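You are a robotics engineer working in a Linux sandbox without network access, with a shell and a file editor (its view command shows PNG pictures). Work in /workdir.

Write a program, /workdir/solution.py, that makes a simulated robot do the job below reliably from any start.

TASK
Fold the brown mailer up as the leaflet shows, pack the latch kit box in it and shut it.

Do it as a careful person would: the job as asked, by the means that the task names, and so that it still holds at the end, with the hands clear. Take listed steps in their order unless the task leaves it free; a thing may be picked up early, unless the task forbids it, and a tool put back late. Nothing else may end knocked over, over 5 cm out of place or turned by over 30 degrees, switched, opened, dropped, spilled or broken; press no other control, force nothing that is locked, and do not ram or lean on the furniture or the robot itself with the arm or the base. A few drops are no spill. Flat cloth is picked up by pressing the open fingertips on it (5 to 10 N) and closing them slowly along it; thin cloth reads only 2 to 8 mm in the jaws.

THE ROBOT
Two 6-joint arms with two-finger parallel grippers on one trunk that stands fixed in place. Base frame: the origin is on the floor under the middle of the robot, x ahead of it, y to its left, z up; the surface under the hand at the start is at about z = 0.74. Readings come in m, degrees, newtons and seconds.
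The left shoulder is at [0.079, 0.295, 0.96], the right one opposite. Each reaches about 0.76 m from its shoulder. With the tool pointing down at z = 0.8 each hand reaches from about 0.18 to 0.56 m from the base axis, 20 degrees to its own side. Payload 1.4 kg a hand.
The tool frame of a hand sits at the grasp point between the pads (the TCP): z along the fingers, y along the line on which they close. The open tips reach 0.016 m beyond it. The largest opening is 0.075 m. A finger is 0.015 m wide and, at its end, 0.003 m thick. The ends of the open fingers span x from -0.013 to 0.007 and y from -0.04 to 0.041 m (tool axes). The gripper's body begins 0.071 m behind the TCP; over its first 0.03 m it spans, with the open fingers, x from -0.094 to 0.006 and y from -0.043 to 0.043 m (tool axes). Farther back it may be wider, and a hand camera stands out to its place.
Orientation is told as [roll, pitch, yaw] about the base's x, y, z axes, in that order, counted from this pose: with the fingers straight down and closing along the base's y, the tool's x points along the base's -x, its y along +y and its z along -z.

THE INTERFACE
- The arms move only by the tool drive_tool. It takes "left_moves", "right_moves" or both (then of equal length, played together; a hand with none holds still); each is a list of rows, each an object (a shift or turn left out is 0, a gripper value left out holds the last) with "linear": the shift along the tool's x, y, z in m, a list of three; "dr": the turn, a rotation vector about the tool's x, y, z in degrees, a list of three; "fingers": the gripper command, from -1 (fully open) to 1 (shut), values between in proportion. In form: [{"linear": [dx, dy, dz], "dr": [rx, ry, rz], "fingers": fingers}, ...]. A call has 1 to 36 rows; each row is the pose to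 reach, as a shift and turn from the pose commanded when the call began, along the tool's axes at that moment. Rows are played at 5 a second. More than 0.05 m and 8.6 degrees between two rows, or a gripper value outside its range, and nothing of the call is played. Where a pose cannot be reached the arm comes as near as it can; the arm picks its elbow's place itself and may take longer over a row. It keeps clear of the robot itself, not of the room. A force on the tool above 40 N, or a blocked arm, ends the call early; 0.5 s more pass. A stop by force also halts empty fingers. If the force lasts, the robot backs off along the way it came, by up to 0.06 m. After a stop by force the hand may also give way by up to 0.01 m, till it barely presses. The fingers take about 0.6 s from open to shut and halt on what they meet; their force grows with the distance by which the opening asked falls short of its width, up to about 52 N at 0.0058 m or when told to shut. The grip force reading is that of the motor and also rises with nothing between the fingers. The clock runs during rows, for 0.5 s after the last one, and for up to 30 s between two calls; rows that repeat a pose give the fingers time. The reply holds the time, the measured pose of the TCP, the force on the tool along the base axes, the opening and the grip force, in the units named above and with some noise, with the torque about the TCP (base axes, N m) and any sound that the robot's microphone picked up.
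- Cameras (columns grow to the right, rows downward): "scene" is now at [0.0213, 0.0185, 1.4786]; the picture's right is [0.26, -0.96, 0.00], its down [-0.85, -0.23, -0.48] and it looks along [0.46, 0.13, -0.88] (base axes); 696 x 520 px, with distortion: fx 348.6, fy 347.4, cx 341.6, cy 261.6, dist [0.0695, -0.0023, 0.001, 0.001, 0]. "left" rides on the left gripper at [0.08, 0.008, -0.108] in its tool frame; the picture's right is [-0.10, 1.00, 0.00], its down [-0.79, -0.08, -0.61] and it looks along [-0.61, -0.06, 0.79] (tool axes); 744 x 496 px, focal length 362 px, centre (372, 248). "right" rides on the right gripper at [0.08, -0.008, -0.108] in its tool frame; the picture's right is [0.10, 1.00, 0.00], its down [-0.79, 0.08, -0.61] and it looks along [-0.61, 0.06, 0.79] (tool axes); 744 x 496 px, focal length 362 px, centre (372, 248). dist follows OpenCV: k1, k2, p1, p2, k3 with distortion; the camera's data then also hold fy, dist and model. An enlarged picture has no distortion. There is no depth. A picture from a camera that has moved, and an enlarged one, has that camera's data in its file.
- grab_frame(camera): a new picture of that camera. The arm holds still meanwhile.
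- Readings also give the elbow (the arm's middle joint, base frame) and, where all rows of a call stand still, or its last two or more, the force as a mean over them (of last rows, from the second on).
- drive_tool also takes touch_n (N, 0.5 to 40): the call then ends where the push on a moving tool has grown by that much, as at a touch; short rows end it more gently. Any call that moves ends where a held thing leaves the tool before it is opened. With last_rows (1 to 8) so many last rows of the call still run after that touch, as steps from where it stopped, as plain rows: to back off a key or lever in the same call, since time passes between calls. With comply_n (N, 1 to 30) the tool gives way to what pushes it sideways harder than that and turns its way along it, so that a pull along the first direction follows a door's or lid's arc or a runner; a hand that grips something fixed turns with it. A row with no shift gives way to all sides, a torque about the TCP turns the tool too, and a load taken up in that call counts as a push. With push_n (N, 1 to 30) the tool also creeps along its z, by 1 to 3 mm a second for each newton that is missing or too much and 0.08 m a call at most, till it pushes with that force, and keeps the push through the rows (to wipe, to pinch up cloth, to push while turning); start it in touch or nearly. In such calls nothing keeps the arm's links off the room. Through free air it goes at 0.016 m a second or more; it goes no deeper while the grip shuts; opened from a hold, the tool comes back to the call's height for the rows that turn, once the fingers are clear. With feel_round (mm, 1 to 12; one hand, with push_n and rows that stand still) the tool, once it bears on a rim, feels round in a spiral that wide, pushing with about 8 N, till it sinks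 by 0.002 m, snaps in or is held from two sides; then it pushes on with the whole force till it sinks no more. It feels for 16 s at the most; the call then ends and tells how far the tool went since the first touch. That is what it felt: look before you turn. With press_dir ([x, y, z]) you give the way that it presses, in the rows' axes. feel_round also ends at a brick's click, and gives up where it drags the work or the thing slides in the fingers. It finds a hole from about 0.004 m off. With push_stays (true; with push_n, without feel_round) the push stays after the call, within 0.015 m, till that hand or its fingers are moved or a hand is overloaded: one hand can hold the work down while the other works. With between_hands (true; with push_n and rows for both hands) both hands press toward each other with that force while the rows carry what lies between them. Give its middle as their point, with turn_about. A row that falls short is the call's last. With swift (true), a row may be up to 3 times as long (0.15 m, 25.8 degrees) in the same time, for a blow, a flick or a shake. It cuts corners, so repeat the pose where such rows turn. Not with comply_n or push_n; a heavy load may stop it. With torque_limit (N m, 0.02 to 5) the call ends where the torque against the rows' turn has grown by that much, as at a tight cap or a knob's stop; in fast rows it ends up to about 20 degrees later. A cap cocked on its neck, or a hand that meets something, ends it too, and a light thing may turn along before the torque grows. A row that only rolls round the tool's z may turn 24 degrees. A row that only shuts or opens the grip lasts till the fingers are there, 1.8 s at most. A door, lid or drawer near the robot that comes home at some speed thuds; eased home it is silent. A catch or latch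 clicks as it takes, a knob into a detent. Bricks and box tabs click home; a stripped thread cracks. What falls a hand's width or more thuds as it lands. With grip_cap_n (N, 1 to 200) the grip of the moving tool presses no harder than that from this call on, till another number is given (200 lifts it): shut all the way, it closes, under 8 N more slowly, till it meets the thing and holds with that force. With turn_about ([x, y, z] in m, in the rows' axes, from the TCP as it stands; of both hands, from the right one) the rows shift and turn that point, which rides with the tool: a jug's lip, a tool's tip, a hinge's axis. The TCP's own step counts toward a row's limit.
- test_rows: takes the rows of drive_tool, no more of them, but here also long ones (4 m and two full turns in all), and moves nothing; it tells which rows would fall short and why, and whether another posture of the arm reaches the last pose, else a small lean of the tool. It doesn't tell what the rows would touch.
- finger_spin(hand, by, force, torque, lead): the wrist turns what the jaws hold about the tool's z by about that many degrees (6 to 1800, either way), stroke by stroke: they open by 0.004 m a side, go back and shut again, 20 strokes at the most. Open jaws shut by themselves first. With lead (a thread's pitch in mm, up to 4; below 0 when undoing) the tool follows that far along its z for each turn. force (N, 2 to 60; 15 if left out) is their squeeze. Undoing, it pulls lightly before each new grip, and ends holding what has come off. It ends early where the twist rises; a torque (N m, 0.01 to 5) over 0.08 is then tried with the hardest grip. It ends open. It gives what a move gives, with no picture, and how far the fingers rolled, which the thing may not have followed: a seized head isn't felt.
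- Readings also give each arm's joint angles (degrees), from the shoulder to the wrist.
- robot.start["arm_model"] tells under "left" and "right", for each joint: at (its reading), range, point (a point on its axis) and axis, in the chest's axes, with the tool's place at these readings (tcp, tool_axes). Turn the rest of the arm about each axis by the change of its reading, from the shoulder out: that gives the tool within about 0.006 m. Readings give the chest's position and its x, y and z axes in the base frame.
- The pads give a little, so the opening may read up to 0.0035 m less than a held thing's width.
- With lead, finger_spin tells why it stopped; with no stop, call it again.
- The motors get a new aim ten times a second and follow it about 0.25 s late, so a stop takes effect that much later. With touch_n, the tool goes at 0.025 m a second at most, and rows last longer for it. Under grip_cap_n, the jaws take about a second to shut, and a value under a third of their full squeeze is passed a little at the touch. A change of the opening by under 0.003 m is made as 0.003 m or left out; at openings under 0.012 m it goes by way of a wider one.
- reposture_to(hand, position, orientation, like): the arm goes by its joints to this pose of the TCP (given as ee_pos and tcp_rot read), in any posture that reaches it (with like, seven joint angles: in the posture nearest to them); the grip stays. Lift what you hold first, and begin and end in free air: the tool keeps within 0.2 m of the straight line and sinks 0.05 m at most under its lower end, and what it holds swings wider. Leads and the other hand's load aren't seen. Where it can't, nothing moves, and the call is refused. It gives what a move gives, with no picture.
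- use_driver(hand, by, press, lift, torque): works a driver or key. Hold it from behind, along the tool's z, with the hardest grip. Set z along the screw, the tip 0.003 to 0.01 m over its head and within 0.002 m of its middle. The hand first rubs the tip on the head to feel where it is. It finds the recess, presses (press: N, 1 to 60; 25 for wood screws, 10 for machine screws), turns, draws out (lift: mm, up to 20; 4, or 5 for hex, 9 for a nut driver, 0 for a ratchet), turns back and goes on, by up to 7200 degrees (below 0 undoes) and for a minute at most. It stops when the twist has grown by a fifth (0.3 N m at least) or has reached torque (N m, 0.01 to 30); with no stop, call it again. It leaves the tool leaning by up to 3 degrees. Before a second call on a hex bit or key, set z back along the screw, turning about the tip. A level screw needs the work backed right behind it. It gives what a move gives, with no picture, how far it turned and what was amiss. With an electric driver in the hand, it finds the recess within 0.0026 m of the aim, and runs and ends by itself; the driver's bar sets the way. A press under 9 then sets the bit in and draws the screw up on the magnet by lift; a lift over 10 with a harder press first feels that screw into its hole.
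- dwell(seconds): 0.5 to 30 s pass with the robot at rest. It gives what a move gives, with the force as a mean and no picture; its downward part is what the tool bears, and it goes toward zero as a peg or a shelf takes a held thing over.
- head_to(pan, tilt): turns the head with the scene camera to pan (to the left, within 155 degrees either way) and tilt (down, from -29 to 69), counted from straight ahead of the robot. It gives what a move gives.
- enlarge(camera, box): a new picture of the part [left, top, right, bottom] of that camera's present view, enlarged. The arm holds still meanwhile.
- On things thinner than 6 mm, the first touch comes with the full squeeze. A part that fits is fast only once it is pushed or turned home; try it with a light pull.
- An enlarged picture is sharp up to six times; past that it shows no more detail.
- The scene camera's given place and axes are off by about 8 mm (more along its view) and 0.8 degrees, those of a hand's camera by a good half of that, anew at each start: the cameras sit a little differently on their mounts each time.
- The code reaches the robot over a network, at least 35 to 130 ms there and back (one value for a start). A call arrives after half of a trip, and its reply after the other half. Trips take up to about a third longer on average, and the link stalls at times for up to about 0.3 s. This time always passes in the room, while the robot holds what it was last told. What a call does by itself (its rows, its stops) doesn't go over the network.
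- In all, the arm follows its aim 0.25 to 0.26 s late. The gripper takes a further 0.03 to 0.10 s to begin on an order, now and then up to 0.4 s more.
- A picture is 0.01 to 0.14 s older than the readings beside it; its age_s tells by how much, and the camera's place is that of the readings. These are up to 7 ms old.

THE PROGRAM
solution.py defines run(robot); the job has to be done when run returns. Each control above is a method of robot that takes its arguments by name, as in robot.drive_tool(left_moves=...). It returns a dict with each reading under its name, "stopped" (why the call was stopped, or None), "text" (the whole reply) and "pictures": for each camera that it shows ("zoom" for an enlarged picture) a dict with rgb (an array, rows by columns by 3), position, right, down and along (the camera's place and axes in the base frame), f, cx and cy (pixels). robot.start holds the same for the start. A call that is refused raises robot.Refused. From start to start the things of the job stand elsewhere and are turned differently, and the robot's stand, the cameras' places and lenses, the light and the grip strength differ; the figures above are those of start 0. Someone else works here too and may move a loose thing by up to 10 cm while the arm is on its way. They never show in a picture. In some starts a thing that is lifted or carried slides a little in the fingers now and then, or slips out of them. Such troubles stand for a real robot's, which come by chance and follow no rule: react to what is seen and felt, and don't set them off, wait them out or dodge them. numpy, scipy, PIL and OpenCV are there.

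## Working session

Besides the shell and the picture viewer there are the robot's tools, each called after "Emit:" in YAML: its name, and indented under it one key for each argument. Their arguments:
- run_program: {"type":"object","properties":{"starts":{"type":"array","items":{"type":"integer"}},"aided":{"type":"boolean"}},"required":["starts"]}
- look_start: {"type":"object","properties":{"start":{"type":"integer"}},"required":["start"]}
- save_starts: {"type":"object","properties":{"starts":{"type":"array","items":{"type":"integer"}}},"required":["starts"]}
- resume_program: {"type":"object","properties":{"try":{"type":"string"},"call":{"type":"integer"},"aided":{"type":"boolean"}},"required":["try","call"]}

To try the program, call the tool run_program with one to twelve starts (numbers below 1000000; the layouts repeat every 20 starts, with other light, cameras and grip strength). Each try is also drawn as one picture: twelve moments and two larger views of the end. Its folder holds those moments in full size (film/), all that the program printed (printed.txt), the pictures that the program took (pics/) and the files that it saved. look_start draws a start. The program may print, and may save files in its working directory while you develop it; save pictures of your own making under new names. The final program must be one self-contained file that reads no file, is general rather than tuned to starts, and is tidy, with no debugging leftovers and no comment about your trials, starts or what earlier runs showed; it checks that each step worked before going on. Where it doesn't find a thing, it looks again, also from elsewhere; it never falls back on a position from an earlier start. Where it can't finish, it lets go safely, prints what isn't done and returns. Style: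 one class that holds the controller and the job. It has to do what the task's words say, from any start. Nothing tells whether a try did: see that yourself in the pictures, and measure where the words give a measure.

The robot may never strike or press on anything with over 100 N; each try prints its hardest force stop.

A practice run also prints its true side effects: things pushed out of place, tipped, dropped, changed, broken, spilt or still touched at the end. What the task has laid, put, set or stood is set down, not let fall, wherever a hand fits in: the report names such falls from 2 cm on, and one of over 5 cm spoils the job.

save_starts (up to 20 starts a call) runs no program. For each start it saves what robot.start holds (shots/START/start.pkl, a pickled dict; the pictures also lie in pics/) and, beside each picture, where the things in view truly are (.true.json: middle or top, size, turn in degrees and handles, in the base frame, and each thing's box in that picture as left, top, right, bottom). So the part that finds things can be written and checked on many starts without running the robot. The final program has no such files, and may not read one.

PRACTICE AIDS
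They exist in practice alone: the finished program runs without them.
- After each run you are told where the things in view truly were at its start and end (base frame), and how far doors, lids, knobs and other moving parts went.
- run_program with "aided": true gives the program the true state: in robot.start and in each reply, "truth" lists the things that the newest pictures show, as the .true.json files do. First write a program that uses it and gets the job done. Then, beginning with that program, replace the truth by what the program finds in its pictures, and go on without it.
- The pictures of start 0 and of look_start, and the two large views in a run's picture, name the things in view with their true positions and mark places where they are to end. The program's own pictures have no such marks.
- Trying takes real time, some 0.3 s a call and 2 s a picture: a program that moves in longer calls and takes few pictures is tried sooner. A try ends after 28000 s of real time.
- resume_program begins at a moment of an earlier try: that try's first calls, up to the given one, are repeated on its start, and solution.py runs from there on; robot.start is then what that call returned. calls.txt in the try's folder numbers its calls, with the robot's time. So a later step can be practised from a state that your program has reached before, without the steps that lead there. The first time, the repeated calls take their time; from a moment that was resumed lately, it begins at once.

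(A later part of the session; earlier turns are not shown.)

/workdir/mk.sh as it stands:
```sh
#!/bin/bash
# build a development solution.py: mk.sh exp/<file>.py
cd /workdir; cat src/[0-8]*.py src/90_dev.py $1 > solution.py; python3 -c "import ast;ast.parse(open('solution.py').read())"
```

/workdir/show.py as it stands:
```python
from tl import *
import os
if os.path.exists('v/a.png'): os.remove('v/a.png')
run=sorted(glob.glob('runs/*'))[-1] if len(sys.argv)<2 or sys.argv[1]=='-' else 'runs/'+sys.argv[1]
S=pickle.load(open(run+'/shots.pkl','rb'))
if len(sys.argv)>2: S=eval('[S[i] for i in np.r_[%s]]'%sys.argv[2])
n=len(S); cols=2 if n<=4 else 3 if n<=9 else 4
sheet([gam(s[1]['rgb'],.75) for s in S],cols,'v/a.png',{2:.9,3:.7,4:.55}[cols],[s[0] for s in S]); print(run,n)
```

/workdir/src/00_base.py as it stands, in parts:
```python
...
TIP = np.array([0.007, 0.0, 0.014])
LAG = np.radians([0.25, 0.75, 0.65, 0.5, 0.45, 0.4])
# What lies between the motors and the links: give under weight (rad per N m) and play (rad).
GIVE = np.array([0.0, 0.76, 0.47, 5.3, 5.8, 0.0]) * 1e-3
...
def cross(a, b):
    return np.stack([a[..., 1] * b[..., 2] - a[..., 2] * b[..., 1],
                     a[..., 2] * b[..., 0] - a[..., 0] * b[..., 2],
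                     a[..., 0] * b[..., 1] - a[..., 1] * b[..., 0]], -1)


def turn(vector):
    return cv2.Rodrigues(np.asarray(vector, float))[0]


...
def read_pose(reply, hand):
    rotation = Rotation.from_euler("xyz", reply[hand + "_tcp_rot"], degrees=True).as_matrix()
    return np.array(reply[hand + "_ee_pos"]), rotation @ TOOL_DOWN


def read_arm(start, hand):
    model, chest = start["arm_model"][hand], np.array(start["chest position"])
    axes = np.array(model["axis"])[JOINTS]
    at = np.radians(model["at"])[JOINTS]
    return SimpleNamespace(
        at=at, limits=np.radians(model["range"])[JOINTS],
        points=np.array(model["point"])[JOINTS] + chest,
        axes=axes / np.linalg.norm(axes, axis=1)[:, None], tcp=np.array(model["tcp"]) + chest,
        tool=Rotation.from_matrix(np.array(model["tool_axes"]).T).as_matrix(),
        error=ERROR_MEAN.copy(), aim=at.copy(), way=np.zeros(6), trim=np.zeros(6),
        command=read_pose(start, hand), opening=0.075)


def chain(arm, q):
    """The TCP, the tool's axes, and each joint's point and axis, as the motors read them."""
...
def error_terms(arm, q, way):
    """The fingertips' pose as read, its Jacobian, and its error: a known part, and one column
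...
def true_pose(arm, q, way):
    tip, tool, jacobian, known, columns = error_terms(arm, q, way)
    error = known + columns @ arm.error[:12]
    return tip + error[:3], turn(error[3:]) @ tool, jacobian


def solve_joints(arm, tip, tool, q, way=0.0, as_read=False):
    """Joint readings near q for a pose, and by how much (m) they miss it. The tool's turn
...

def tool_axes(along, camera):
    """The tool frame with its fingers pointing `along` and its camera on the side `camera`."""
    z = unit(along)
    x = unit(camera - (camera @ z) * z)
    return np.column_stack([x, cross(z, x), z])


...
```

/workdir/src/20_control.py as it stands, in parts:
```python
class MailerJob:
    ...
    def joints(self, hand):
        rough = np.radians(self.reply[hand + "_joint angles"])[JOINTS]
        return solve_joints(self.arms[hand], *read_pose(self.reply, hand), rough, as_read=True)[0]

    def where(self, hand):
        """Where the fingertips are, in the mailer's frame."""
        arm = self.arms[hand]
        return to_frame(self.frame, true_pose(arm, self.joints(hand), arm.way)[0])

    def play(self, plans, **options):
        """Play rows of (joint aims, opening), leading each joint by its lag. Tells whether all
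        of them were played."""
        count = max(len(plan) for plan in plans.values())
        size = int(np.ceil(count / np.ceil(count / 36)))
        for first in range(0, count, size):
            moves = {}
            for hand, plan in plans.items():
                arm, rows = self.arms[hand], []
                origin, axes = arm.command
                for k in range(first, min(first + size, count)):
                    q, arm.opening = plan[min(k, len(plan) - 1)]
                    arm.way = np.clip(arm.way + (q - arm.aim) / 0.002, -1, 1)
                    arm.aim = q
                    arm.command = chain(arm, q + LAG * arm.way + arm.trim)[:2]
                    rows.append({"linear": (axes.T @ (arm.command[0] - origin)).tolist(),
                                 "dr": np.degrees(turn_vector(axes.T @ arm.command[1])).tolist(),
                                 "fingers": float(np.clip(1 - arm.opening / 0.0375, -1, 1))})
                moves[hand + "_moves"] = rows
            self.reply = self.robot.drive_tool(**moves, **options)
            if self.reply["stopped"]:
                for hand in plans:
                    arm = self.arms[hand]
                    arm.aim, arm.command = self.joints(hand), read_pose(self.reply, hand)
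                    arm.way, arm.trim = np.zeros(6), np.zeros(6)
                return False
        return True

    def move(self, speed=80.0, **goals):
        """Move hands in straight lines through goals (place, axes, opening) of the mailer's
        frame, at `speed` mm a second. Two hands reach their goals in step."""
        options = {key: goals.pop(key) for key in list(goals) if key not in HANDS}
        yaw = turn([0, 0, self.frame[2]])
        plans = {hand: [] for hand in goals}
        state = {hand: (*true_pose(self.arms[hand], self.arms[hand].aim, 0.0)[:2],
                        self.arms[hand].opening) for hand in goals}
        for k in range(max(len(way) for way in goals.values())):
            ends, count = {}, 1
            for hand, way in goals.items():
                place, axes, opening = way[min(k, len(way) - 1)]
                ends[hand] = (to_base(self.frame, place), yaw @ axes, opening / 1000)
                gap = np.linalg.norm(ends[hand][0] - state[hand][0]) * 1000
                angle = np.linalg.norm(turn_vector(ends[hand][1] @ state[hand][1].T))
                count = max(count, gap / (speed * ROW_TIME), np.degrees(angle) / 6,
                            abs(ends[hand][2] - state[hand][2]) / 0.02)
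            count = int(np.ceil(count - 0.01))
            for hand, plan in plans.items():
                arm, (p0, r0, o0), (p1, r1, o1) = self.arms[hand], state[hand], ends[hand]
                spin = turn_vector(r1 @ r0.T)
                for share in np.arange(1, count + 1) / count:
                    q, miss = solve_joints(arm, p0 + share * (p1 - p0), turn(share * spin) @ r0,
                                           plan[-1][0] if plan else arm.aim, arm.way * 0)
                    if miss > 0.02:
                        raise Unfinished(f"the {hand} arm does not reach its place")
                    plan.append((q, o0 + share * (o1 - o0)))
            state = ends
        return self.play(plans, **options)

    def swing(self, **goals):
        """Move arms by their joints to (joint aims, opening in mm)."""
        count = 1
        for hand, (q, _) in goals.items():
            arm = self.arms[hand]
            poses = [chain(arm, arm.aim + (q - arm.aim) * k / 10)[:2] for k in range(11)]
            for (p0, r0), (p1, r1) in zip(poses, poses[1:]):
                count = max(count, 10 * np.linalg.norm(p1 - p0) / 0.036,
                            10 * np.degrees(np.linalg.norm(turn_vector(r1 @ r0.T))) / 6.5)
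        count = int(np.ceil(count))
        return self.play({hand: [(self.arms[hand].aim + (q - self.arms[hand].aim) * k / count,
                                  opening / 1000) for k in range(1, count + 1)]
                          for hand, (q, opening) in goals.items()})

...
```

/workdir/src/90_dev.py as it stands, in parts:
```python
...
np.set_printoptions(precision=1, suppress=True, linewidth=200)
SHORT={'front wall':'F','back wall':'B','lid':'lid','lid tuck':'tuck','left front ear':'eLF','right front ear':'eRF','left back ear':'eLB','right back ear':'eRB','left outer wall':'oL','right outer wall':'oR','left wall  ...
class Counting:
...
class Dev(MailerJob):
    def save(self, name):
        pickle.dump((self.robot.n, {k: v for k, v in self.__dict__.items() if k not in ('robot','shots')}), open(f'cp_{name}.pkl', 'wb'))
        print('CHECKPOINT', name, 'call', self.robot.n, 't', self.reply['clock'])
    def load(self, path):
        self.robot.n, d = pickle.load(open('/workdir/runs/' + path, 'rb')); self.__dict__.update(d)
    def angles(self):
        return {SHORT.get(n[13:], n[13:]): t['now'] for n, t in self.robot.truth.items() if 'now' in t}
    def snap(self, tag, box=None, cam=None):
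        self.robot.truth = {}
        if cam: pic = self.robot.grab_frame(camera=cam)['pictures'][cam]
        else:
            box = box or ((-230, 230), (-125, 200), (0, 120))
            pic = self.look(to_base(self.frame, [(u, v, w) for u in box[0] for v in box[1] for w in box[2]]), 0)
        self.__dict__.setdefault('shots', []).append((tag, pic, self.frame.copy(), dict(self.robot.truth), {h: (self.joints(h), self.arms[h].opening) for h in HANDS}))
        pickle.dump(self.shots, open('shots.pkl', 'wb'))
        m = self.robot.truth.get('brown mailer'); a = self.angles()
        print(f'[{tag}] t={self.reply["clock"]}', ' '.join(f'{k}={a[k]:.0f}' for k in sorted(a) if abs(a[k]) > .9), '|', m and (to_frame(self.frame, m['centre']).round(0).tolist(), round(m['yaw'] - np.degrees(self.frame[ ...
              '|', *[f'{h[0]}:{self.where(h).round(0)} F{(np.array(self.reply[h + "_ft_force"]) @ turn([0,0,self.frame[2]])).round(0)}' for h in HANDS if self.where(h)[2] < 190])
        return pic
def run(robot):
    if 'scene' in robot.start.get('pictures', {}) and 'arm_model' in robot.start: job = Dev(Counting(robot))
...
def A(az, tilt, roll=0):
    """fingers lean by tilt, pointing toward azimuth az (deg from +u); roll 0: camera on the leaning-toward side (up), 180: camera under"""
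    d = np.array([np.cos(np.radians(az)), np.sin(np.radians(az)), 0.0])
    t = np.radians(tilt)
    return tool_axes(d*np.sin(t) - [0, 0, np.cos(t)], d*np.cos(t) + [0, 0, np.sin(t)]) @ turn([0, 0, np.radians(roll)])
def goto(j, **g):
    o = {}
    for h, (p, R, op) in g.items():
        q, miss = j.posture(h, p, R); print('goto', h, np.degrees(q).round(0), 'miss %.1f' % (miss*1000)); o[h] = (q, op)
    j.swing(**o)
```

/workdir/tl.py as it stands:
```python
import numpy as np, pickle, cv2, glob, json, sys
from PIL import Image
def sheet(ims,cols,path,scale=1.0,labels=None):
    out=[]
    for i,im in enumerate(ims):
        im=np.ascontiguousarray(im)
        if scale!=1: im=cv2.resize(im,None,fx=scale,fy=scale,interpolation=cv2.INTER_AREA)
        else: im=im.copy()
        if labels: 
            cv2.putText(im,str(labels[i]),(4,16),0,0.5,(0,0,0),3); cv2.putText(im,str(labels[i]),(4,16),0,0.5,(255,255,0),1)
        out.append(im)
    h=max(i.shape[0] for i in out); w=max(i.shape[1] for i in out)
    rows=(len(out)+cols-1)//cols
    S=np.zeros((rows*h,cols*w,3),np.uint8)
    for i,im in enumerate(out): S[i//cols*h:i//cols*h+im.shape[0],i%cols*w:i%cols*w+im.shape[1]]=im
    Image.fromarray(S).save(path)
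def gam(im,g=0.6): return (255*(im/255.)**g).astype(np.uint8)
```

Emit:
resume_program:
  try: "007_start12"
  call: 47
  aided: true

```text
start 12: the program ran to its end; ended at 98 s after 21 calls; force stops 0; side effects: spares mailer is still touched; picture: runs/009_start12/film.png
truly, at the start (base frame, m): brown mailer middle [0.387, 0.031, 0.741], turned -98.0 degrees; latch kit box middle [0.384, -0.291, 0.754], turned -95.0 degrees; brown mailer inside top [0.391, 0.03, 0.743], turned -98.0 degrees; brown mailer left front ear middle [0.316, 0.159, 0.741], turned to -0.0 degrees (shut 90.0, open 0.0); brown mailer front wall middle [0.298, 0.044, 0.741], turned to 0.0 degrees (shut 90.0, open 0.0); brown mailer left outer wall middle [0.405, 0.154, 0.741], turned to -0.0 degrees (shut 90.0, open 0.0); brown mailer left wall top middle [0.411, 0.189, 0.741], turned to 0.0 degrees (shut 90.0, open 0.0); brown mailer left inner wall middle [0.416, 0.223, 0.741], turned to 0.0 degrees (shut 90.0, open 0.0); brown mailer left back ear middle [0.492, 0.132, 0.741], turned to 0.0 degrees (shut 90.0, open 0.0); brown mailer back wall middle [0.477, 0.017, 0.741], turned to -0.0 degrees (shut 90.0, open 0.0); brown mailer right front ear middle [0.282, -0.071, 0.741], turned to -0.0 degrees (shut 90.0, open 0.0); brown mailer right outer wall middle [0.369, -0.093, 0.741], turned to -0.0 degrees (shut 90.0, open 0.0); brown mailer right wall top middle [0.363, -0.127, 0.741], turned to 0.0 degrees (shut 90.0, open 0.0); brown mailer right back ear middle [0.458, -0.097, 0.741], turned to 0.0 degrees (shut 90.0, open 0.0); brown mailer left lid wing middle [0.581, 0.108, 0.741], turned to 0.0 degrees (shut 90.0, open 0.0); brown mailer lid middle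 [0.564, 0.004, 0.741], turned to -0.0 degrees (shut 90.0, open 0.0)
truly, at the end (base frame, m): brown mailer middle [0.392, 0.042, 0.741], turned -99.0 degrees; latch kit box middle [0.384, -0.291, 0.754], turned -95.0 degrees; brown mailer inside top [0.396, 0.041, 0.743], turned -99.0 degrees; brown mailer left wall top middle [0.416, 0.2, 0.742], turned to -0.1 degrees (shut 90.0, open 0.0); brown mailer left inner wall middle [0.421, 0.234, 0.742], turned to 0.0 degrees (shut 90.0, open 0.0); brown mailer right outer wall middle [0.373, -0.081, 0.741], turned to 0.0 degrees (shut 90.0, open 0.0); brown mailer left outer wall middle [0.411, 0.166, 0.742], turned to 0.0 degrees (shut 90.0, open 0.0); brown mailer right wall top middle [0.367, -0.116, 0.742], turned to -0.0 degrees (shut 90.0, open 0.0); brown mailer right back ear middle [0.462, -0.086, 0.742], turned to 0.0 degrees (shut 90.0, open 0.0); brown mailer right front ear middle [0.286, -0.059, 0.742], turned to 0.0 degrees (shut 90.0, open 0.0); brown mailer back wall middle [0.481, 0.028, 0.741], turned to 0.0 degrees (shut 90.0, open 0.0); brown mailer left front ear middle [0.321, 0.171, 0.742], turned to -0.0 degrees (shut 90.0, open 0.0); brown mailer front wall middle [0.303, 0.056, 0.742], turned to 0.1 degrees (shut 90.0, open 0.0); brown mailer left back ear middle [0.498, 0.143, 0.742], turned to 0.1 degrees (shut 90.0, open 0.0); brown mailer right inner wall middle [0.362, -0.15, 0.742], turned to -0.0 degrees (shut 90.0, open 0.0); brown mailer right lid wing middle [0.554, -0.089, 0.742], turned to 0.0 degrees (shut 90.0, open 0.0)
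truly, parts that move: brown mailer left front ear turns from 90 (shut) to 0 (open) degrees: -0 at the start, -0 to -0 on the way, -0 at the end; brown mailer front wall turns from 90 (shut) to 0 (open) degrees: 0 at the start, 0 to 0.1 on the way, 0.1 at the end; brown mailer left outer wall turns from 90 (shut) to 0 (open) degrees: -0 at the start, -0 to -0 on the way, 0 at the end; brown mailer left wall top turns from 90 (shut) to 0 (open) degrees: 0 at the start, -0.1 to 0 on the way, -0.1 at the end; brown mailer left inner wall turns from 90 (shut) to 0 (open) degrees: 0 at the start, 0 to 0 on the way, 0 at the end; brown mailer left back ear turns from 90 (shut) to 0 (open) degrees: 0 at the start, 0 to 0.1 on the way, 0.1 at the end; brown mailer back wall turns from 90 (shut) to 0 (open) degrees: -0 at the start, -0 to -0 on the way, 0 at the end; brown mailer right front ear turns from 90 (shut) to 0 (open) degrees: -0 at the start, -0 to -0 on the way, 0 at the end
goto right [ 25.  24. 117.  22.  60. 116.] miss 8.8
goto left [-15.  39.  93.  61.  61.  64.] miss 0.0
[above] t=68.6  | ([-9.0, -4.0, 1.0], 0, 0) | l:[-235.   -2.    9.] F[ 0. -0. -0.] r:[53. -1. 10.] F[ 0. -1.  2.]
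[down] t=70.0  | ([-21.0, -2.0, 1.0], 0, 0) | l:[-235.   -2.    6.] F[-1. -1.  6.] r:[43.  3.  8.] F[ 2. -2.  5.]
[push] t=71.5  | ([-21.0, -2.0, 1.0], 0, 0) | l:[-232.   -0.    6.] F[-6. -0.  6.] r:[43.  3.  8.] F[ 3. -2.  5.]
[lift] t=73.3  | ([-21.0, -2.0, 1.0], 0, 0) | l:[-219.   -3.   11.] F[-0.  1. -1.] r:[43.  3.  8.] F[ 2. -2.  5.]
[under] t=74.7  | ([-21.0, -2.0, 1.0], 0, 0) | l:[-197.   -3.   21.] F[-1.  1.  0.] r:[43.  3.  8.] F[ 2. -2.  6.]
[60] t=78.1  | ([-21.0, -2.0, 1.0], 0, 0) | l:[-122.   -3.   47.] F[ 0.  0. -0.] r:[42.  3.  8.] F[ 2. -2.  6.]
[rel] t=80.7  | ([-21.0, -1.0, 1.0], 0, 0) | l:[-189.    0.   30.] F[0. 1. 0.] r:[42.  3.  8.] F[ 2. -2.  6.]
[90] t=84.3  | ([-21.0, -1.0, 1.0], 0, 0) | l:[-94.  -3.  51.] F[-2.  1. -1.] r:[42.  3.  8.] F[ 1. -1.  6.]
[rel] t=87.1  | ([-21.0, -1.0, 1.0], 0, 0) | l:[-169.    1.   41.] F[ 1. -2.  1.] r:[42.  3.  8.] F[ 3. -1.  6.]
[rel10] t=97.9  | ([-21.0, -1.0, 1.0], 0, 0) | l:[-169.    2.   41.] F[ 1. -1.  1.] r:[42.  3.  8.] F[ 3. -1.  7.]
CHECKPOINT p1 call 68 t 97.9
```

```bash
cd /workdir; python3 show.py
```

```text
runs/009_start12 10
```

View /workdir/v/a.png

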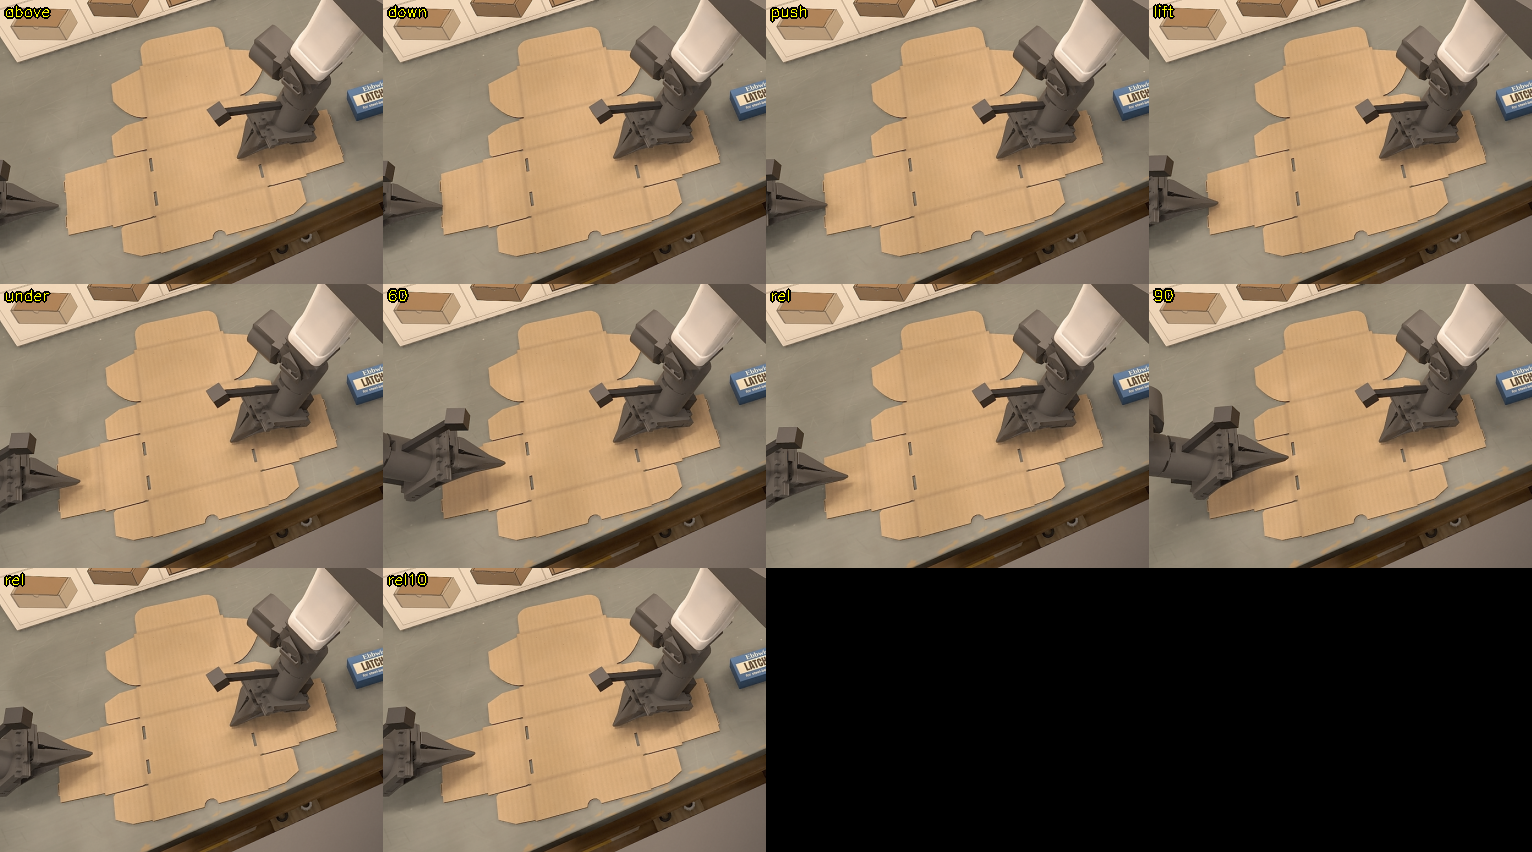

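```bash
cd /workdir; python3 - <<'EOF'
s=open('src/00_base.py').read()
s=s.replace("""# What lies between""","""STIFFNESS = np.array([80.0, 80.0, 80.0, 10.0, 10.0, 10.0])
# What lies between""")
s=s.replace("command=read_pose(start, hand), opening=0.075)","command=read_pose(start, hand), opening=0.075, force=np.zeros(3))")
s=s.replace("def tool_axes(",'''def goal(place, axes, opening=0.0, force=(0, 0, 0)):
    """Where a hand is to be, how far open (mm), and how it is to push there (N)."""
    return np.array(place, float), axes, opening, np.array(force, float)


def tool_axes(''')
open('src/00_base.py','w').write(s)
s=open('src/20_control.py').read()
s=s.replace('''Play rows of (joint aims, opening), leading each joint by its lag. Tells whether all
        of them were played."""''','''Play rows of (joint aims, opening, force). Each joint is led by its lag and by what
        the force bends it. Tells whether all rows were played."""''')
s=s.replace("q, arm.opening = plan[min","q, arm.opening, arm.force = plan[min")
s=s.replace("""                    arm.command = chain(arm, q + LAG * arm.way + arm.trim)[:2]
""","""                    lead = LAG * arm.way + arm.trim
                    if arm.force.any():
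                        lead = lead + arm.force @ error_terms(arm, q, 0.0)[2][:3] / STIFFNESS
                    arm.command = chain(arm, q + lead)[:2]
""")
s=s.replace("arm.way, arm.trim = np.zeros(6), np.zeros(6)","arm.way, arm.trim, arm.force = np.zeros(6), np.zeros(6), np.zeros(3)")
s=s.replace("self.arms[hand].opening) for hand in goals}","self.arms[hand].opening, self.arms[hand].force) for hand in goals}")
s=s.replace("place, axes, opening = way[min(k, len(way) - 1)]","place, axes, opening, force = way[min(k, len(way) - 1)]")
s=s.replace("yaw @ axes, opening / 1000)","yaw @ axes, opening / 1000, yaw @ force)")
s=s.replace("abs(ends[hand][2] - state[hand][2]) / 0.02)","abs(ends[hand][2] - state[hand][2]) / 0.02,\n                            np.linalg.norm(ends[hand][3] - state[hand][3]) / 2)")
s=s.replace("arm, (p0, r0, o0), (p1, r1, o1) = self.arms[hand], state[hand], ends[hand]","arm, (p0, r0, o0, f0), (p1, r1, o1, f1) = self.arms[hand], state[hand], ends[hand]")
s=s.replace("plan.append((q, o0 + share * (o1 - o0)))","plan.append((q, o0 + share * (o1 - o0), f0 + share * (f1 - f0)))")
s=s.replace("opening / 1000) for k in range(1, count + 1)]","opening / 1000, np.zeros(3)) for k in range(1, count + 1)]")
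open('src/20_control.py','w').write(s)
s=open('src/90_dev.py').read()
s=s.replace("self.__dict__.update(d)","self.__dict__.update(d)\n        for a in self.arms.values(): a.__dict__.setdefault('force', np.zeros(3))")
s+="G=goal\n"
open('src/90_dev.py','w').write(s)
EOF
cat > exp/p2.py <<'EOF'
def experiment(j):
    j.load('007_start12/cp_cal.pkl'); data=[]
    P=np.array([-290,-20,0.]); arm=j.arms['left']
    goto(j,left=(P+[0,0,100],A(90,10,180),0))
    def probe(tag,R,f=(0,0,-2.5),op=0):
        j.move(speed=150,left=[G(P+[0,0,45],R,op)])
        j.move(speed=30,left=[G(P+[0,0,10],R,op)]); p0=j.where('left')
        j.move(speed=15,left=[G(P+[0,0,0],R,op),G(P,R,op,f),G(P,R,op,f)])
        q=j.joints('left'); p,Rr,Jm=true_pose(arm,q,0.); r=j.reply
        qc=solve_joints(arm,*arm.command,q,as_read=True)[0]; tcp,_,pts,ax=chain(arm,q)
        tau=cross(ax,tcp-pts)@r['left_mean force' if 'left_mean force' in r else 'left_ft_force']+ax@r['left_torque']
        data.append((qc-q,tau))
        print(tag,'n',np.array2string(-Rr[2],precision=2),'free',p0-P,'at',j.where('left')-P,'F',r['left_ft_force'])
        j.move(speed=100,left=[G(P+[0,0,45],R,op)])
    for t in (50,30,15,5,0,-5,-10,-15,-25): probe(f'pitch{t}',A(90,t,180))
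    for t in (10,20,30,40,50): probe(f'roll{t}',A(0,t,-90))
    for f in ((0,0,-10),(3,0,-8),(-3,0,-8),(0,3,-8),(0,-3,-8)): probe(f'f{f}',A(90,20,180),f)
    d=np.array([x[0] for x in data]); t=np.array([x[1] for x in data])
    for i in range(6): print(i,np.polyfit(d[:,i],-t[:,i],1),np.corrcoef(d[:,i],t[:,i])[0,1].round(2))
EOF
./mk.sh exp/p2.py
```

```text
(no output)
```

Emit:
resume_program:
  try: "007_start12"
  call: 47

```text
start 12: the program crashed; ended at 121 s after 37 calls; force stops 0; side effects: none; picture: runs/010_start12/film.png
truly, at the start (base frame, m): brown mailer middle [0.387, 0.031, 0.741], turned -98.0 degrees; latch kit box middle [0.384, -0.291, 0.754], turned -95.0 degrees; brown mailer inside top [0.391, 0.03, 0.743], turned -98.0 degrees; brown mailer left front ear middle [0.316, 0.159, 0.741], turned to -0.0 degrees (shut 90.0, open 0.0); brown mailer front wall middle [0.298, 0.044, 0.741], turned to 0.0 degrees (shut 90.0, open 0.0); brown mailer left outer wall middle [0.405, 0.154, 0.741], turned to -0.0 degrees (shut 90.0, open 0.0); brown mailer left wall top middle [0.411, 0.189, 0.741], turned to 0.0 degrees (shut 90.0, open 0.0); brown mailer left inner wall middle [0.416, 0.223, 0.741], turned to 0.0 degrees (shut 90.0, open 0.0); brown mailer left back ear middle [0.492, 0.132, 0.741], turned to 0.0 degrees (shut 90.0, open 0.0); brown mailer back wall middle [0.477, 0.017, 0.741], turned to -0.0 degrees (shut 90.0, open 0.0); brown mailer right front ear middle [0.282, -0.071, 0.741], turned to -0.0 degrees (shut 90.0, open 0.0); brown mailer right outer wall middle [0.369, -0.093, 0.741], turned to -0.0 degrees (shut 90.0, open 0.0); brown mailer right wall top middle [0.363, -0.127, 0.741], turned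 to 0.0 degrees (shut 90.0, open 0.0); brown mailer right back ear middle [0.458, -0.097, 0.741], turned to 0.0 degrees (shut 90.0, open 0.0); brown mailer left lid wing middle [0.581, 0.108, 0.741], turned to 0.0 degrees (shut 90.0, open 0.0); brown mailer lid middle [0.564, 0.004, 0.741], turned to -0.0 degrees (shut 90.0, open 0.0)
truly, at the end (base frame, m): brown mailer middle [0.387, 0.031, 0.741], turned -98.0 degrees; latch kit box middle [0.384, -0.291, 0.754], turned -95.0 degrees; brown mailer inside top [0.391, 0.03, 0.743], turned -98.0 degrees; brown mailer left inner wall middle [0.416, 0.223, 0.741], turned to 0.0 degrees (shut 90.0, open 0.0); brown mailer left wall top middle [0.411, 0.189, 0.741], turned to 0.0 degrees (shut 90.0, open 0.0); brown mailer left outer wall middle [0.405, 0.154, 0.741], turned to -0.0 degrees (shut 90.0, open 0.0); brown mailer left front ear middle [0.316, 0.159, 0.741], turned to -0.0 degrees (shut 90.0, open 0.0); brown mailer left back ear middle [0.492, 0.132, 0.741], turned to 0.0 degrees (shut 90.0, open 0.0); brown mailer left lid wing middle [0.581, 0.108, 0.741], turned to 0.0 degrees (shut 90.0, open 0.0); brown mailer front wall middle [0.298, 0.044, 0.741], turned to 0.0 degrees (shut 90.0, open 0.0); brown mailer back wall middle [0.477, 0.017, 0.741], turned to -0.0 degrees (shut 90.0, open 0.0); brown mailer lid middle [0.564, 0.004, 0.741], turned to -0.0 degrees (shut 90.0, open 0.0); brown mailer right inner wall middle [0.358, -0.161, 0.741], turned to 0.0 degrees (shut 90.0, open 0.0); brown mailer right wall top middle [0.363, -0.127, 0.741], turned to 0.0 degrees (shut 90.0, open 0.0); brown mailer tuck flap middle [0.649, -0.008, 0.741], turned to -0.0 degrees (shut 90.0, open 0.0); brown mailer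 right front ear middle [0.282, -0.071, 0.741], turned to -0.0 degrees (shut 90.0, open 0.0)
truly, parts that move: brown mailer left front ear turns from 90 (shut) to 0 (open) degrees: -0 at the start, -0 to -0 on the way, -0 at the end; brown mailer front wall turns from 90 (shut) to 0 (open) degrees: 0 at the start, 0 to 0 on the way, 0 at the end; brown mailer left outer wall turns from 90 (shut) to 0 (open) degrees: -0 at the start, -0 to -0 on the way, -0 at the end; brown mailer left wall top turns from 90 (shut) to 0 (open) degrees: 0 at the start, 0 to 0 on the way, 0 at the end; brown mailer left inner wall turns from 90 (shut) to 0 (open) degrees: 0 at the start, 0 to 0 on the way, 0 at the end; brown mailer left back ear turns from 90 (shut) to 0 (open) degrees: 0 at the start, 0 to 0 on the way, 0 at the end; brown mailer back wall turns from 90 (shut) to 0 (open) degrees: -0 at the start, -0 to -0 on the way, -0 at the end; brown mailer right front ear turns from 90 (shut) to 0 (open) degrees: -0 at the start, -0 to -0 on the way, -0 at the end
goto left [ -4.  23. 105.  42.  86. -12.] miss 0.0
pitch50 n [0.76 0.01 0.65] free [ 1.8 -2.8  7.1] at [ 2.  -4.   1.1] F [-8.0, 0.7, 14.4]
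pitch30 n [ 0.49 -0.    0.87] free [ 0.2 -2.6  8.7] at [-0.2 -3.   1.4] F [-3.6, 0.2, 11.4]
pitch15 n [0.26 0.   0.97] free [ 0.  -1.2  9.6] at [ 0.4 -1.8  1.2] F [-0.5, 0.4, 6.2]
pitch5 n [0.08 0.   1.  ] free [-0.2 -1.1  9.7] at [-0.4 -1.   1.1] F [-0.4, 0.7, 7.1]
pitch0 n [0. 0. 1.] free [ 0.8 -2.1  9.7] at [ 0.1 -1.3  0.9] F [-0.5, 0.8, 5.0]
pitch-5 n [-0.09 -0.    1.  ] free [-0.8 -0.9 10.2] at [-0.6 -0.8  1.6] F [1.5, -0.1, 5.2]
pitch-10 n [-0.17 -0.    0.98] free [ 0.5 -1.   9.8] at [-0.1  0.4  2.4] F [1.4, -0.2, 6.7]
pitch-15 n [-0.26 -0.    0.97] free [-0.2 -1.4  9.9] at [-0.2  0.5  3.2] F [2.0, 0.1, 6.6]
pitch-25 n [-0.43  0.    0.9 ] free [-0.6 -1.7 10.5] at [-0.3 -2.   5.4] F [-0.7, 0.8, 5.0]
Traceback (most recent call last):
  File "solution.py", line 583, in run
    experiment(job)
    ~~~~~~~~~~^^^^^
  File "solution.py", line 610, in experiment
    for t in (10,20,30,40,50): probe(f'roll{t}',A(0,t,-90))
                               ~~~~~^^^^^^^^^^^^^^^^^^^^^^^
  File "solution.py", line 600, in probe
    j.move(speed=150,left=[G(P+[0,0,45],R,op)])
    ~~~~~~^^^^^^^^^^^^^^^^^^^^^^^^^^^^^^^^^^^^^
  File "solution.py", line 419, in move
    raise Unfinished(f"the {hand} arm does not reach its place")
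<run_path>.Unfinished: the left arm does not reach its place
```

```bash
cd /workdir
cat >> src/90_dev.py <<'EOF'
def O(az, tilt, cam):
    """fingers lean by tilt toward azimuth az; camera side at azimuth cam"""
    c = np.array([np.cos(np.radians(cam)), np.sin(np.radians(cam)), 0.0])
    return turn(np.radians(tilt)*np.array([np.sin(np.radians(az)), -np.cos(np.radians(az)), 0])) @ tool_axes([0, 0, -1], c)
EOF
sed -i "s/'lid tuck':'tuck'/'tuck flap':'tuck'/" src/90_dev.py
cat > exp/p1.py <<'EOF'
def experiment(j):
    j.load('007_start12/cp_cal.pkl')
    H=O(150,25,-45); L=O(0,30,-90); f=(0,0,-8)
    goto(j,right=((50,0,100),H,0),left=((-235,0,100),L,0))
    j.move(right=[G((50,0,10),H)],left=[G((-232,0,10),L)])
    j.move(speed=30,right=[G((50,0,3.5),H),G((50,0,3.5),H,0,f)],left=[G((-232,0,1),L)]); j.snap('down')
    j.move(speed=20,left=[G((-224,0,1),L),G((-224,0,1),L,0,(2,0,0))]); j.snap('push')
    j.move(speed=20,left=[G((-223,0,15),L,0,(2,0,0))]); j.snap('lift')
    def arc(a,r): return (-93.2-r*np.cos(np.radians(a)),0,1.4+r*np.sin(np.radians(a)))
    j.move(speed=40,left=[G(arc(12,105),L)]); j.snap('under')
    j.move(speed=40,left=[G(arc(20,80),L),G(arc(40,55),L),G(arc(60,50),L)]); j.snap('60')
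    j.move(speed=40,left=[G((-190,0,20),L)]); j.snap('rel')
    L=O(0,50,-90)
    j.move(speed=40,left=[G(arc(60,52),L),G(arc(90,52),L)]); j.snap('90')
    j.move(speed=40,left=[G((-170,0,30),L)]); j.snap('rel')
    j.reply=j.robot.dwell(seconds=10); j.snap('rel10')
    j.save('p1')
EOF
./mk.sh exp/p1.py
```

```text
(no output)
```

Emit:
resume_program:
  try: "007_start12"
  call: 47
  aided: true

```text
start 12: the program ran to its end; ended at 98 s after 20 calls; force stops 0; side effects: spares mailer is still touched; picture: runs/011_start12/film.png
truly, at the start (base frame, m): brown mailer middle [0.387, 0.031, 0.741], turned -98.0 degrees; latch kit box middle [0.384, -0.291, 0.754], turned -95.0 degrees; brown mailer inside top [0.391, 0.03, 0.743], turned -98.0 degrees; brown mailer left front ear middle [0.316, 0.159, 0.741], turned to -0.0 degrees (shut 90.0, open 0.0); brown mailer front wall middle [0.298, 0.044, 0.741], turned to 0.0 degrees (shut 90.0, open 0.0); brown mailer left outer wall middle [0.405, 0.154, 0.741], turned to -0.0 degrees (shut 90.0, open 0.0); brown mailer left wall top middle [0.411, 0.189, 0.741], turned to 0.0 degrees (shut 90.0, open 0.0); brown mailer left inner wall middle [0.416, 0.223, 0.741], turned to 0.0 degrees (shut 90.0, open 0.0); brown mailer left back ear middle [0.492, 0.132, 0.741], turned to 0.0 degrees (shut 90.0, open 0.0); brown mailer back wall middle [0.477, 0.017, 0.741], turned to -0.0 degrees (shut 90.0, open 0.0); brown mailer right front ear middle [0.282, -0.071, 0.741], turned to -0.0 degrees (shut 90.0, open 0.0); brown mailer right outer wall middle [0.369, -0.093, 0.741], turned to -0.0 degrees (shut 90.0, open 0.0); brown mailer right wall top middle [0.363, -0.127, 0.741],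 turned to 0.0 degrees (shut 90.0, open 0.0); brown mailer right back ear middle [0.458, -0.097, 0.741], turned to 0.0 degrees (shut 90.0, open 0.0); brown mailer left lid wing middle [0.581, 0.108, 0.741], turned to 0.0 degrees (shut 90.0, open 0.0); brown mailer lid middle [0.564, 0.004, 0.741], turned to -0.0 degrees (shut 90.0, open 0.0)
truly, at the end (base frame, m): brown mailer middle [0.387, 0.031, 0.741], turned -98.0 degrees; latch kit box middle [0.384, -0.291, 0.754], turned -95.0 degrees; brown mailer inside top [0.391, 0.03, 0.743], turned -98.0 degrees; brown mailer left inner wall middle [0.415, 0.223, 0.742], turned to -0.0 degrees (shut 90.0, open 0.0); brown mailer left wall top middle [0.41, 0.189, 0.742], turned to -0.0 degrees (shut 90.0, open 0.0); brown mailer left outer wall middle [0.405, 0.154, 0.742], turned to 0.0 degrees (shut 90.0, open 0.0); brown mailer right outer wall middle [0.369, -0.093, 0.741], turned to 0.0 degrees (shut 90.0, open 0.0); brown mailer front wall middle [0.298, 0.044, 0.742], turned to 0.1 degrees (shut 90.0, open 0.0); brown mailer back wall middle [0.477, 0.017, 0.741], turned to 0.0 degrees (shut 90.0, open 0.0); brown mailer right wall top middle [0.363, -0.128, 0.742], turned to -0.0 degrees (shut 90.0, open 0.0); brown mailer right front ear middle [0.282, -0.071, 0.742], turned to 0.0 degrees (shut 90.0, open 0.0); brown mailer right back ear middle [0.458, -0.097, 0.742], turned to 0.0 degrees (shut 90.0, open 0.0); brown mailer left back ear middle [0.492, 0.132, 0.742], turned to -0.0 degrees (shut 90.0, open 0.0); brown mailer left front ear middle [0.316, 0.159, 0.742], turned to -0.0 degrees (shut 90.0, open 0.0); brown mailer right inner wall middle [0.358, -0.162, 0.742], turned to -0.0 degrees (shut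 90.0, open 0.0); brown mailer lid middle [0.564, 0.004, 0.742], turned to -0.0 degrees (shut 90.0, open 0.0)
truly, parts that move: brown mailer left front ear turns from 90 (shut) to 0 (open) degrees: -0 at the start, -0 to -0 on the way, -0 at the end; brown mailer front wall turns from 90 (shut) to 0 (open) degrees: 0 at the start, 0 to 0.1 on the way, 0.1 at the end; brown mailer left outer wall turns from 90 (shut) to 0 (open) degrees: -0 at the start, -0 to -0 on the way, 0 at the end; brown mailer left wall top turns from 90 (shut) to 0 (open) degrees: 0 at the start, 0 to 0 on the way, -0 at the end; brown mailer left inner wall turns from 90 (shut) to 0 (open) degrees: 0 at the start, 0 to 0 on the way, -0 at the end; brown mailer left back ear turns from 90 (shut) to 0 (open) degrees: 0 at the start, 0 to 0 on the way, -0 at the end; brown mailer back wall turns from 90 (shut) to 0 (open) degrees: -0 at the start, -0 to -0 on the way, 0 at the end; brown mailer right front ear turns from 90 (shut) to 0 (open) degrees: -0 at the start, -0 to -0 on the way, 0 at the end
goto right [ 39.  24. 105.  23.  83.   4.] miss 0.0
goto left [ -7.  42.  81.  65.  59. -17.] miss 0.0
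[down] t=70.2  | ([-9.0, -4.0, 1.0], 1, 0) | l:[-233.   -2.    2.] F[-0. -1.  1.] r:[53. -2.  2.] F[ 1.  1. 11.]
[push] t=71.6  | ([-9.0, -4.0, 1.0], 1, 0) | l:[-225.   -1.    2.] F[-4.  2.  0.] r:[53. -3.  2.] F[ 0.  1. 11.]
[lift] t=73.2  | ([-9.0, -4.0, 1.0], 1, 0) | l:[-215.   -6.   15.] F[-0.  1. -0.] r:[53. -3.  2.] F[-0.  0. 11.]
[under] t=74.8  | ([-9.0, -4.0, 1.0], 1, 0) | l:[-195.   -3.   22.] F[ 0.  2. -0.] r:[53. -3.  2.] F[ 0.  0. 12.]
[60] t=77.9  | ([-9.0, -4.0, 1.0], 1, 0) | l:[-119.   -2.   42.] F[0. 0. 0.] r:[53. -3.  2.] F[-0.  1. 11.]
[rel] t=80.7  | ([-9.0, -4.0, 1.0], 1, 0) | l:[-188.    1.   20.] F[ 1. -1.  1.] r:[53. -3.  2.] F[ 0.  1. 11.]
[90] t=84.3  | ([-9.0, -4.0, 1.0], 1, 0) | l:[-95.  -3.  50.] F[ 0. -1. -1.] r:[53. -3.  2.] F[ 0.  0. 11.]
[rel] t=87.2  | ([-9.0, -4.0, 1.0], 1, 0) | l:[-168.    1.   31.] F[ 1. -1.  0.] r:[53. -3.  2.] F[ 1.  0. 10.]
[rel10] t=98.0  | ([-9.0, -4.0, 1.0], 1, 0) | l:[-169.    2.   31.] F[ 1. -1.  0.] r:[53. -3.  2.] F[ 1.  1. 11.]
CHECKPOINT p1 call 67 t 98.0
```

```bash
cd /workdir; python3 show.py
```

```text
runs/011_start12 9
```

View /workdir/v/a.png

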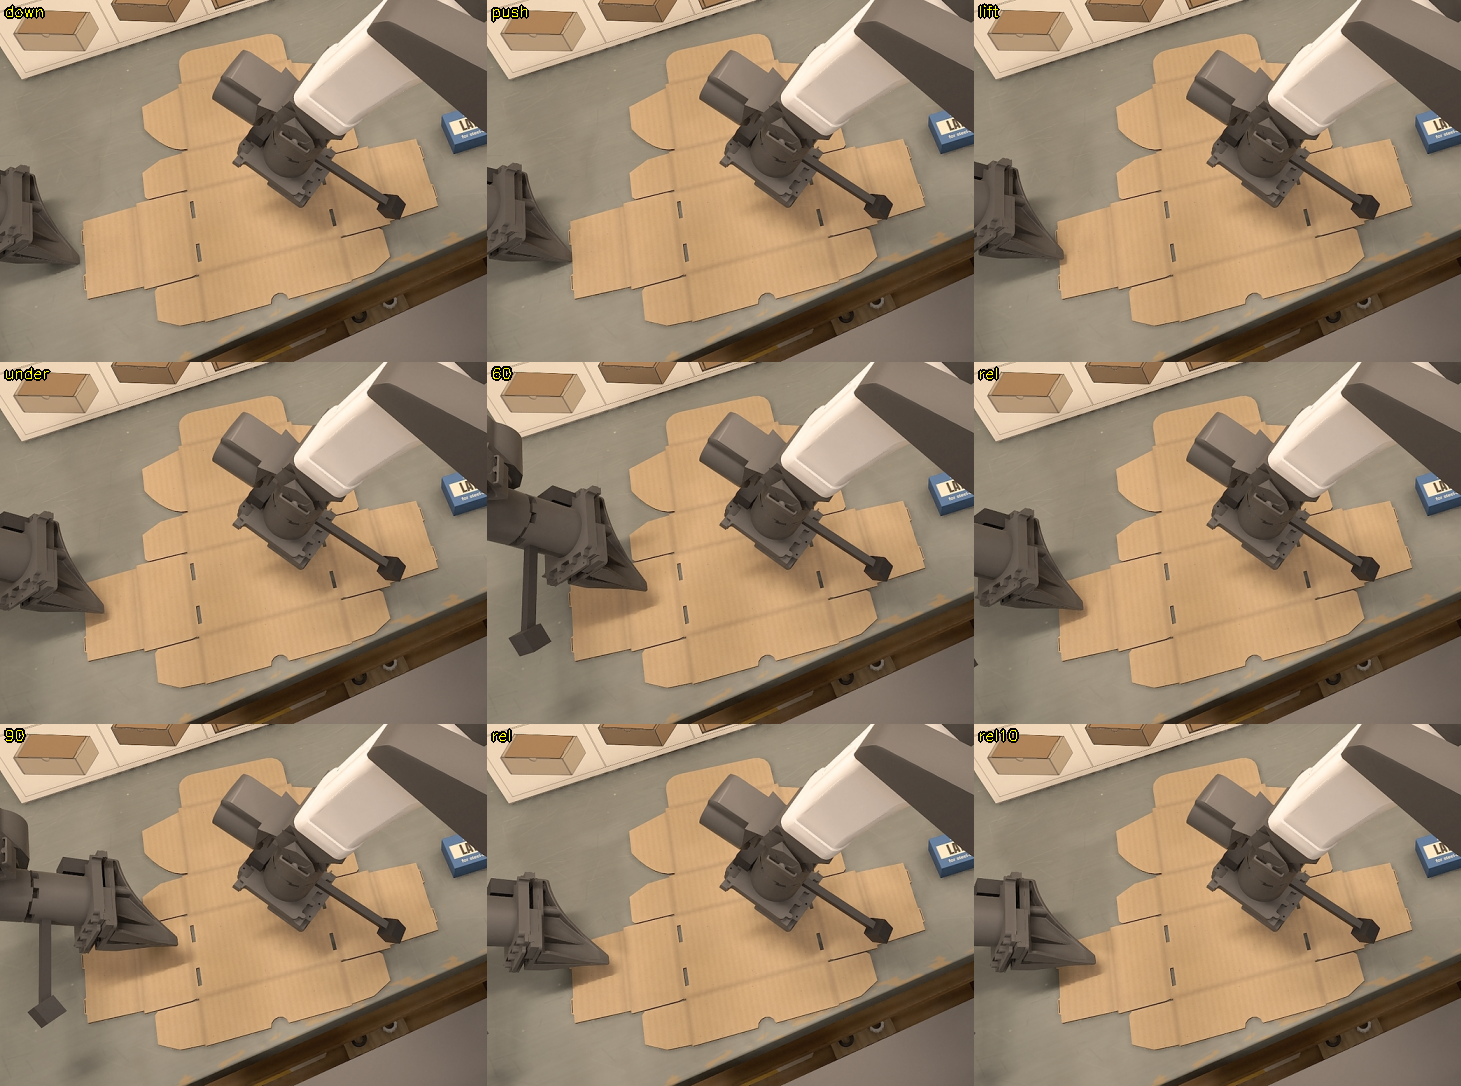

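```bash
cd /workdir; python3 - <<'EOF'
s=open('src/90_dev.py').read()
a=s.index("        m = self.robot.truth.get('brown mailer')"); b=s.index("        return pic")
body=s[a:b]
s=s[:a]+"        self.ang(tag)\n        return pic\n    def ang(self, tag):\n"+body+s[b+len("        return pic\n"):]
s+='''def low(place, R, op, f=(0,0,0)):
    """goal that puts the lower finger's pad tip at place"""
    y = R[:,1] * (1 if R[2,1] > 0 else -1)
    return goal(np.array(place, float) + y*op/2, R, op, f)
'''
open('src/90_dev.py','w').write(s)
EOF
cat > exp/p1.py <<'EOF'
def experiment(j):
    j.load('007_start12/cp_cal.pkl')
    H=O(150,25,-45); L=O(0,30,-90); f=(0,0,-12)
    goto(j,right=((50,0,100),H,0),left=((-235,0,100),L,0))
    j.move(right=[G((50,0,10),H)])
    j.move(speed=30,right=[G((50,0,3.5),H),G((50,0,3.5),H,0,f)]); j.snap('down')
    for name,L,op,F in (('closed15',O(0,15,-90),0,3),('closed5',O(0,5,-90),0,3),('open15',O(0,15,-90),30,3),('open30',O(0,30,-90),30,3),('open45',O(0,45,-90),30,3),('open55',O(0,55,-90),30,3)):
        j.move(left=[low((-240,0,30),L,op),low((-232,0,8),L,op)])
        j.move(speed=20,left=[low((-232,0,1),L,op,(0,0,-1)),low((-224,0,1),L,op,(0,0,-1)),low((-224,0,1),L,op,(F,0,-1))]); j.ang(name+' push')
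        j.move(speed=15,left=[low((-223,0,8),L,op,(F,0,1))]); j.ang(name+' lift')
        j.move(speed=15,left=[low((-222,0,20),L,op,(F,0,1))]); j.ang(name+' lift')
        j.move(left=[low((-245,0,30),L,op)]); j.ang(name+' off')
EOF
./mk.sh exp/p1.py
```

```text
(no output)
```

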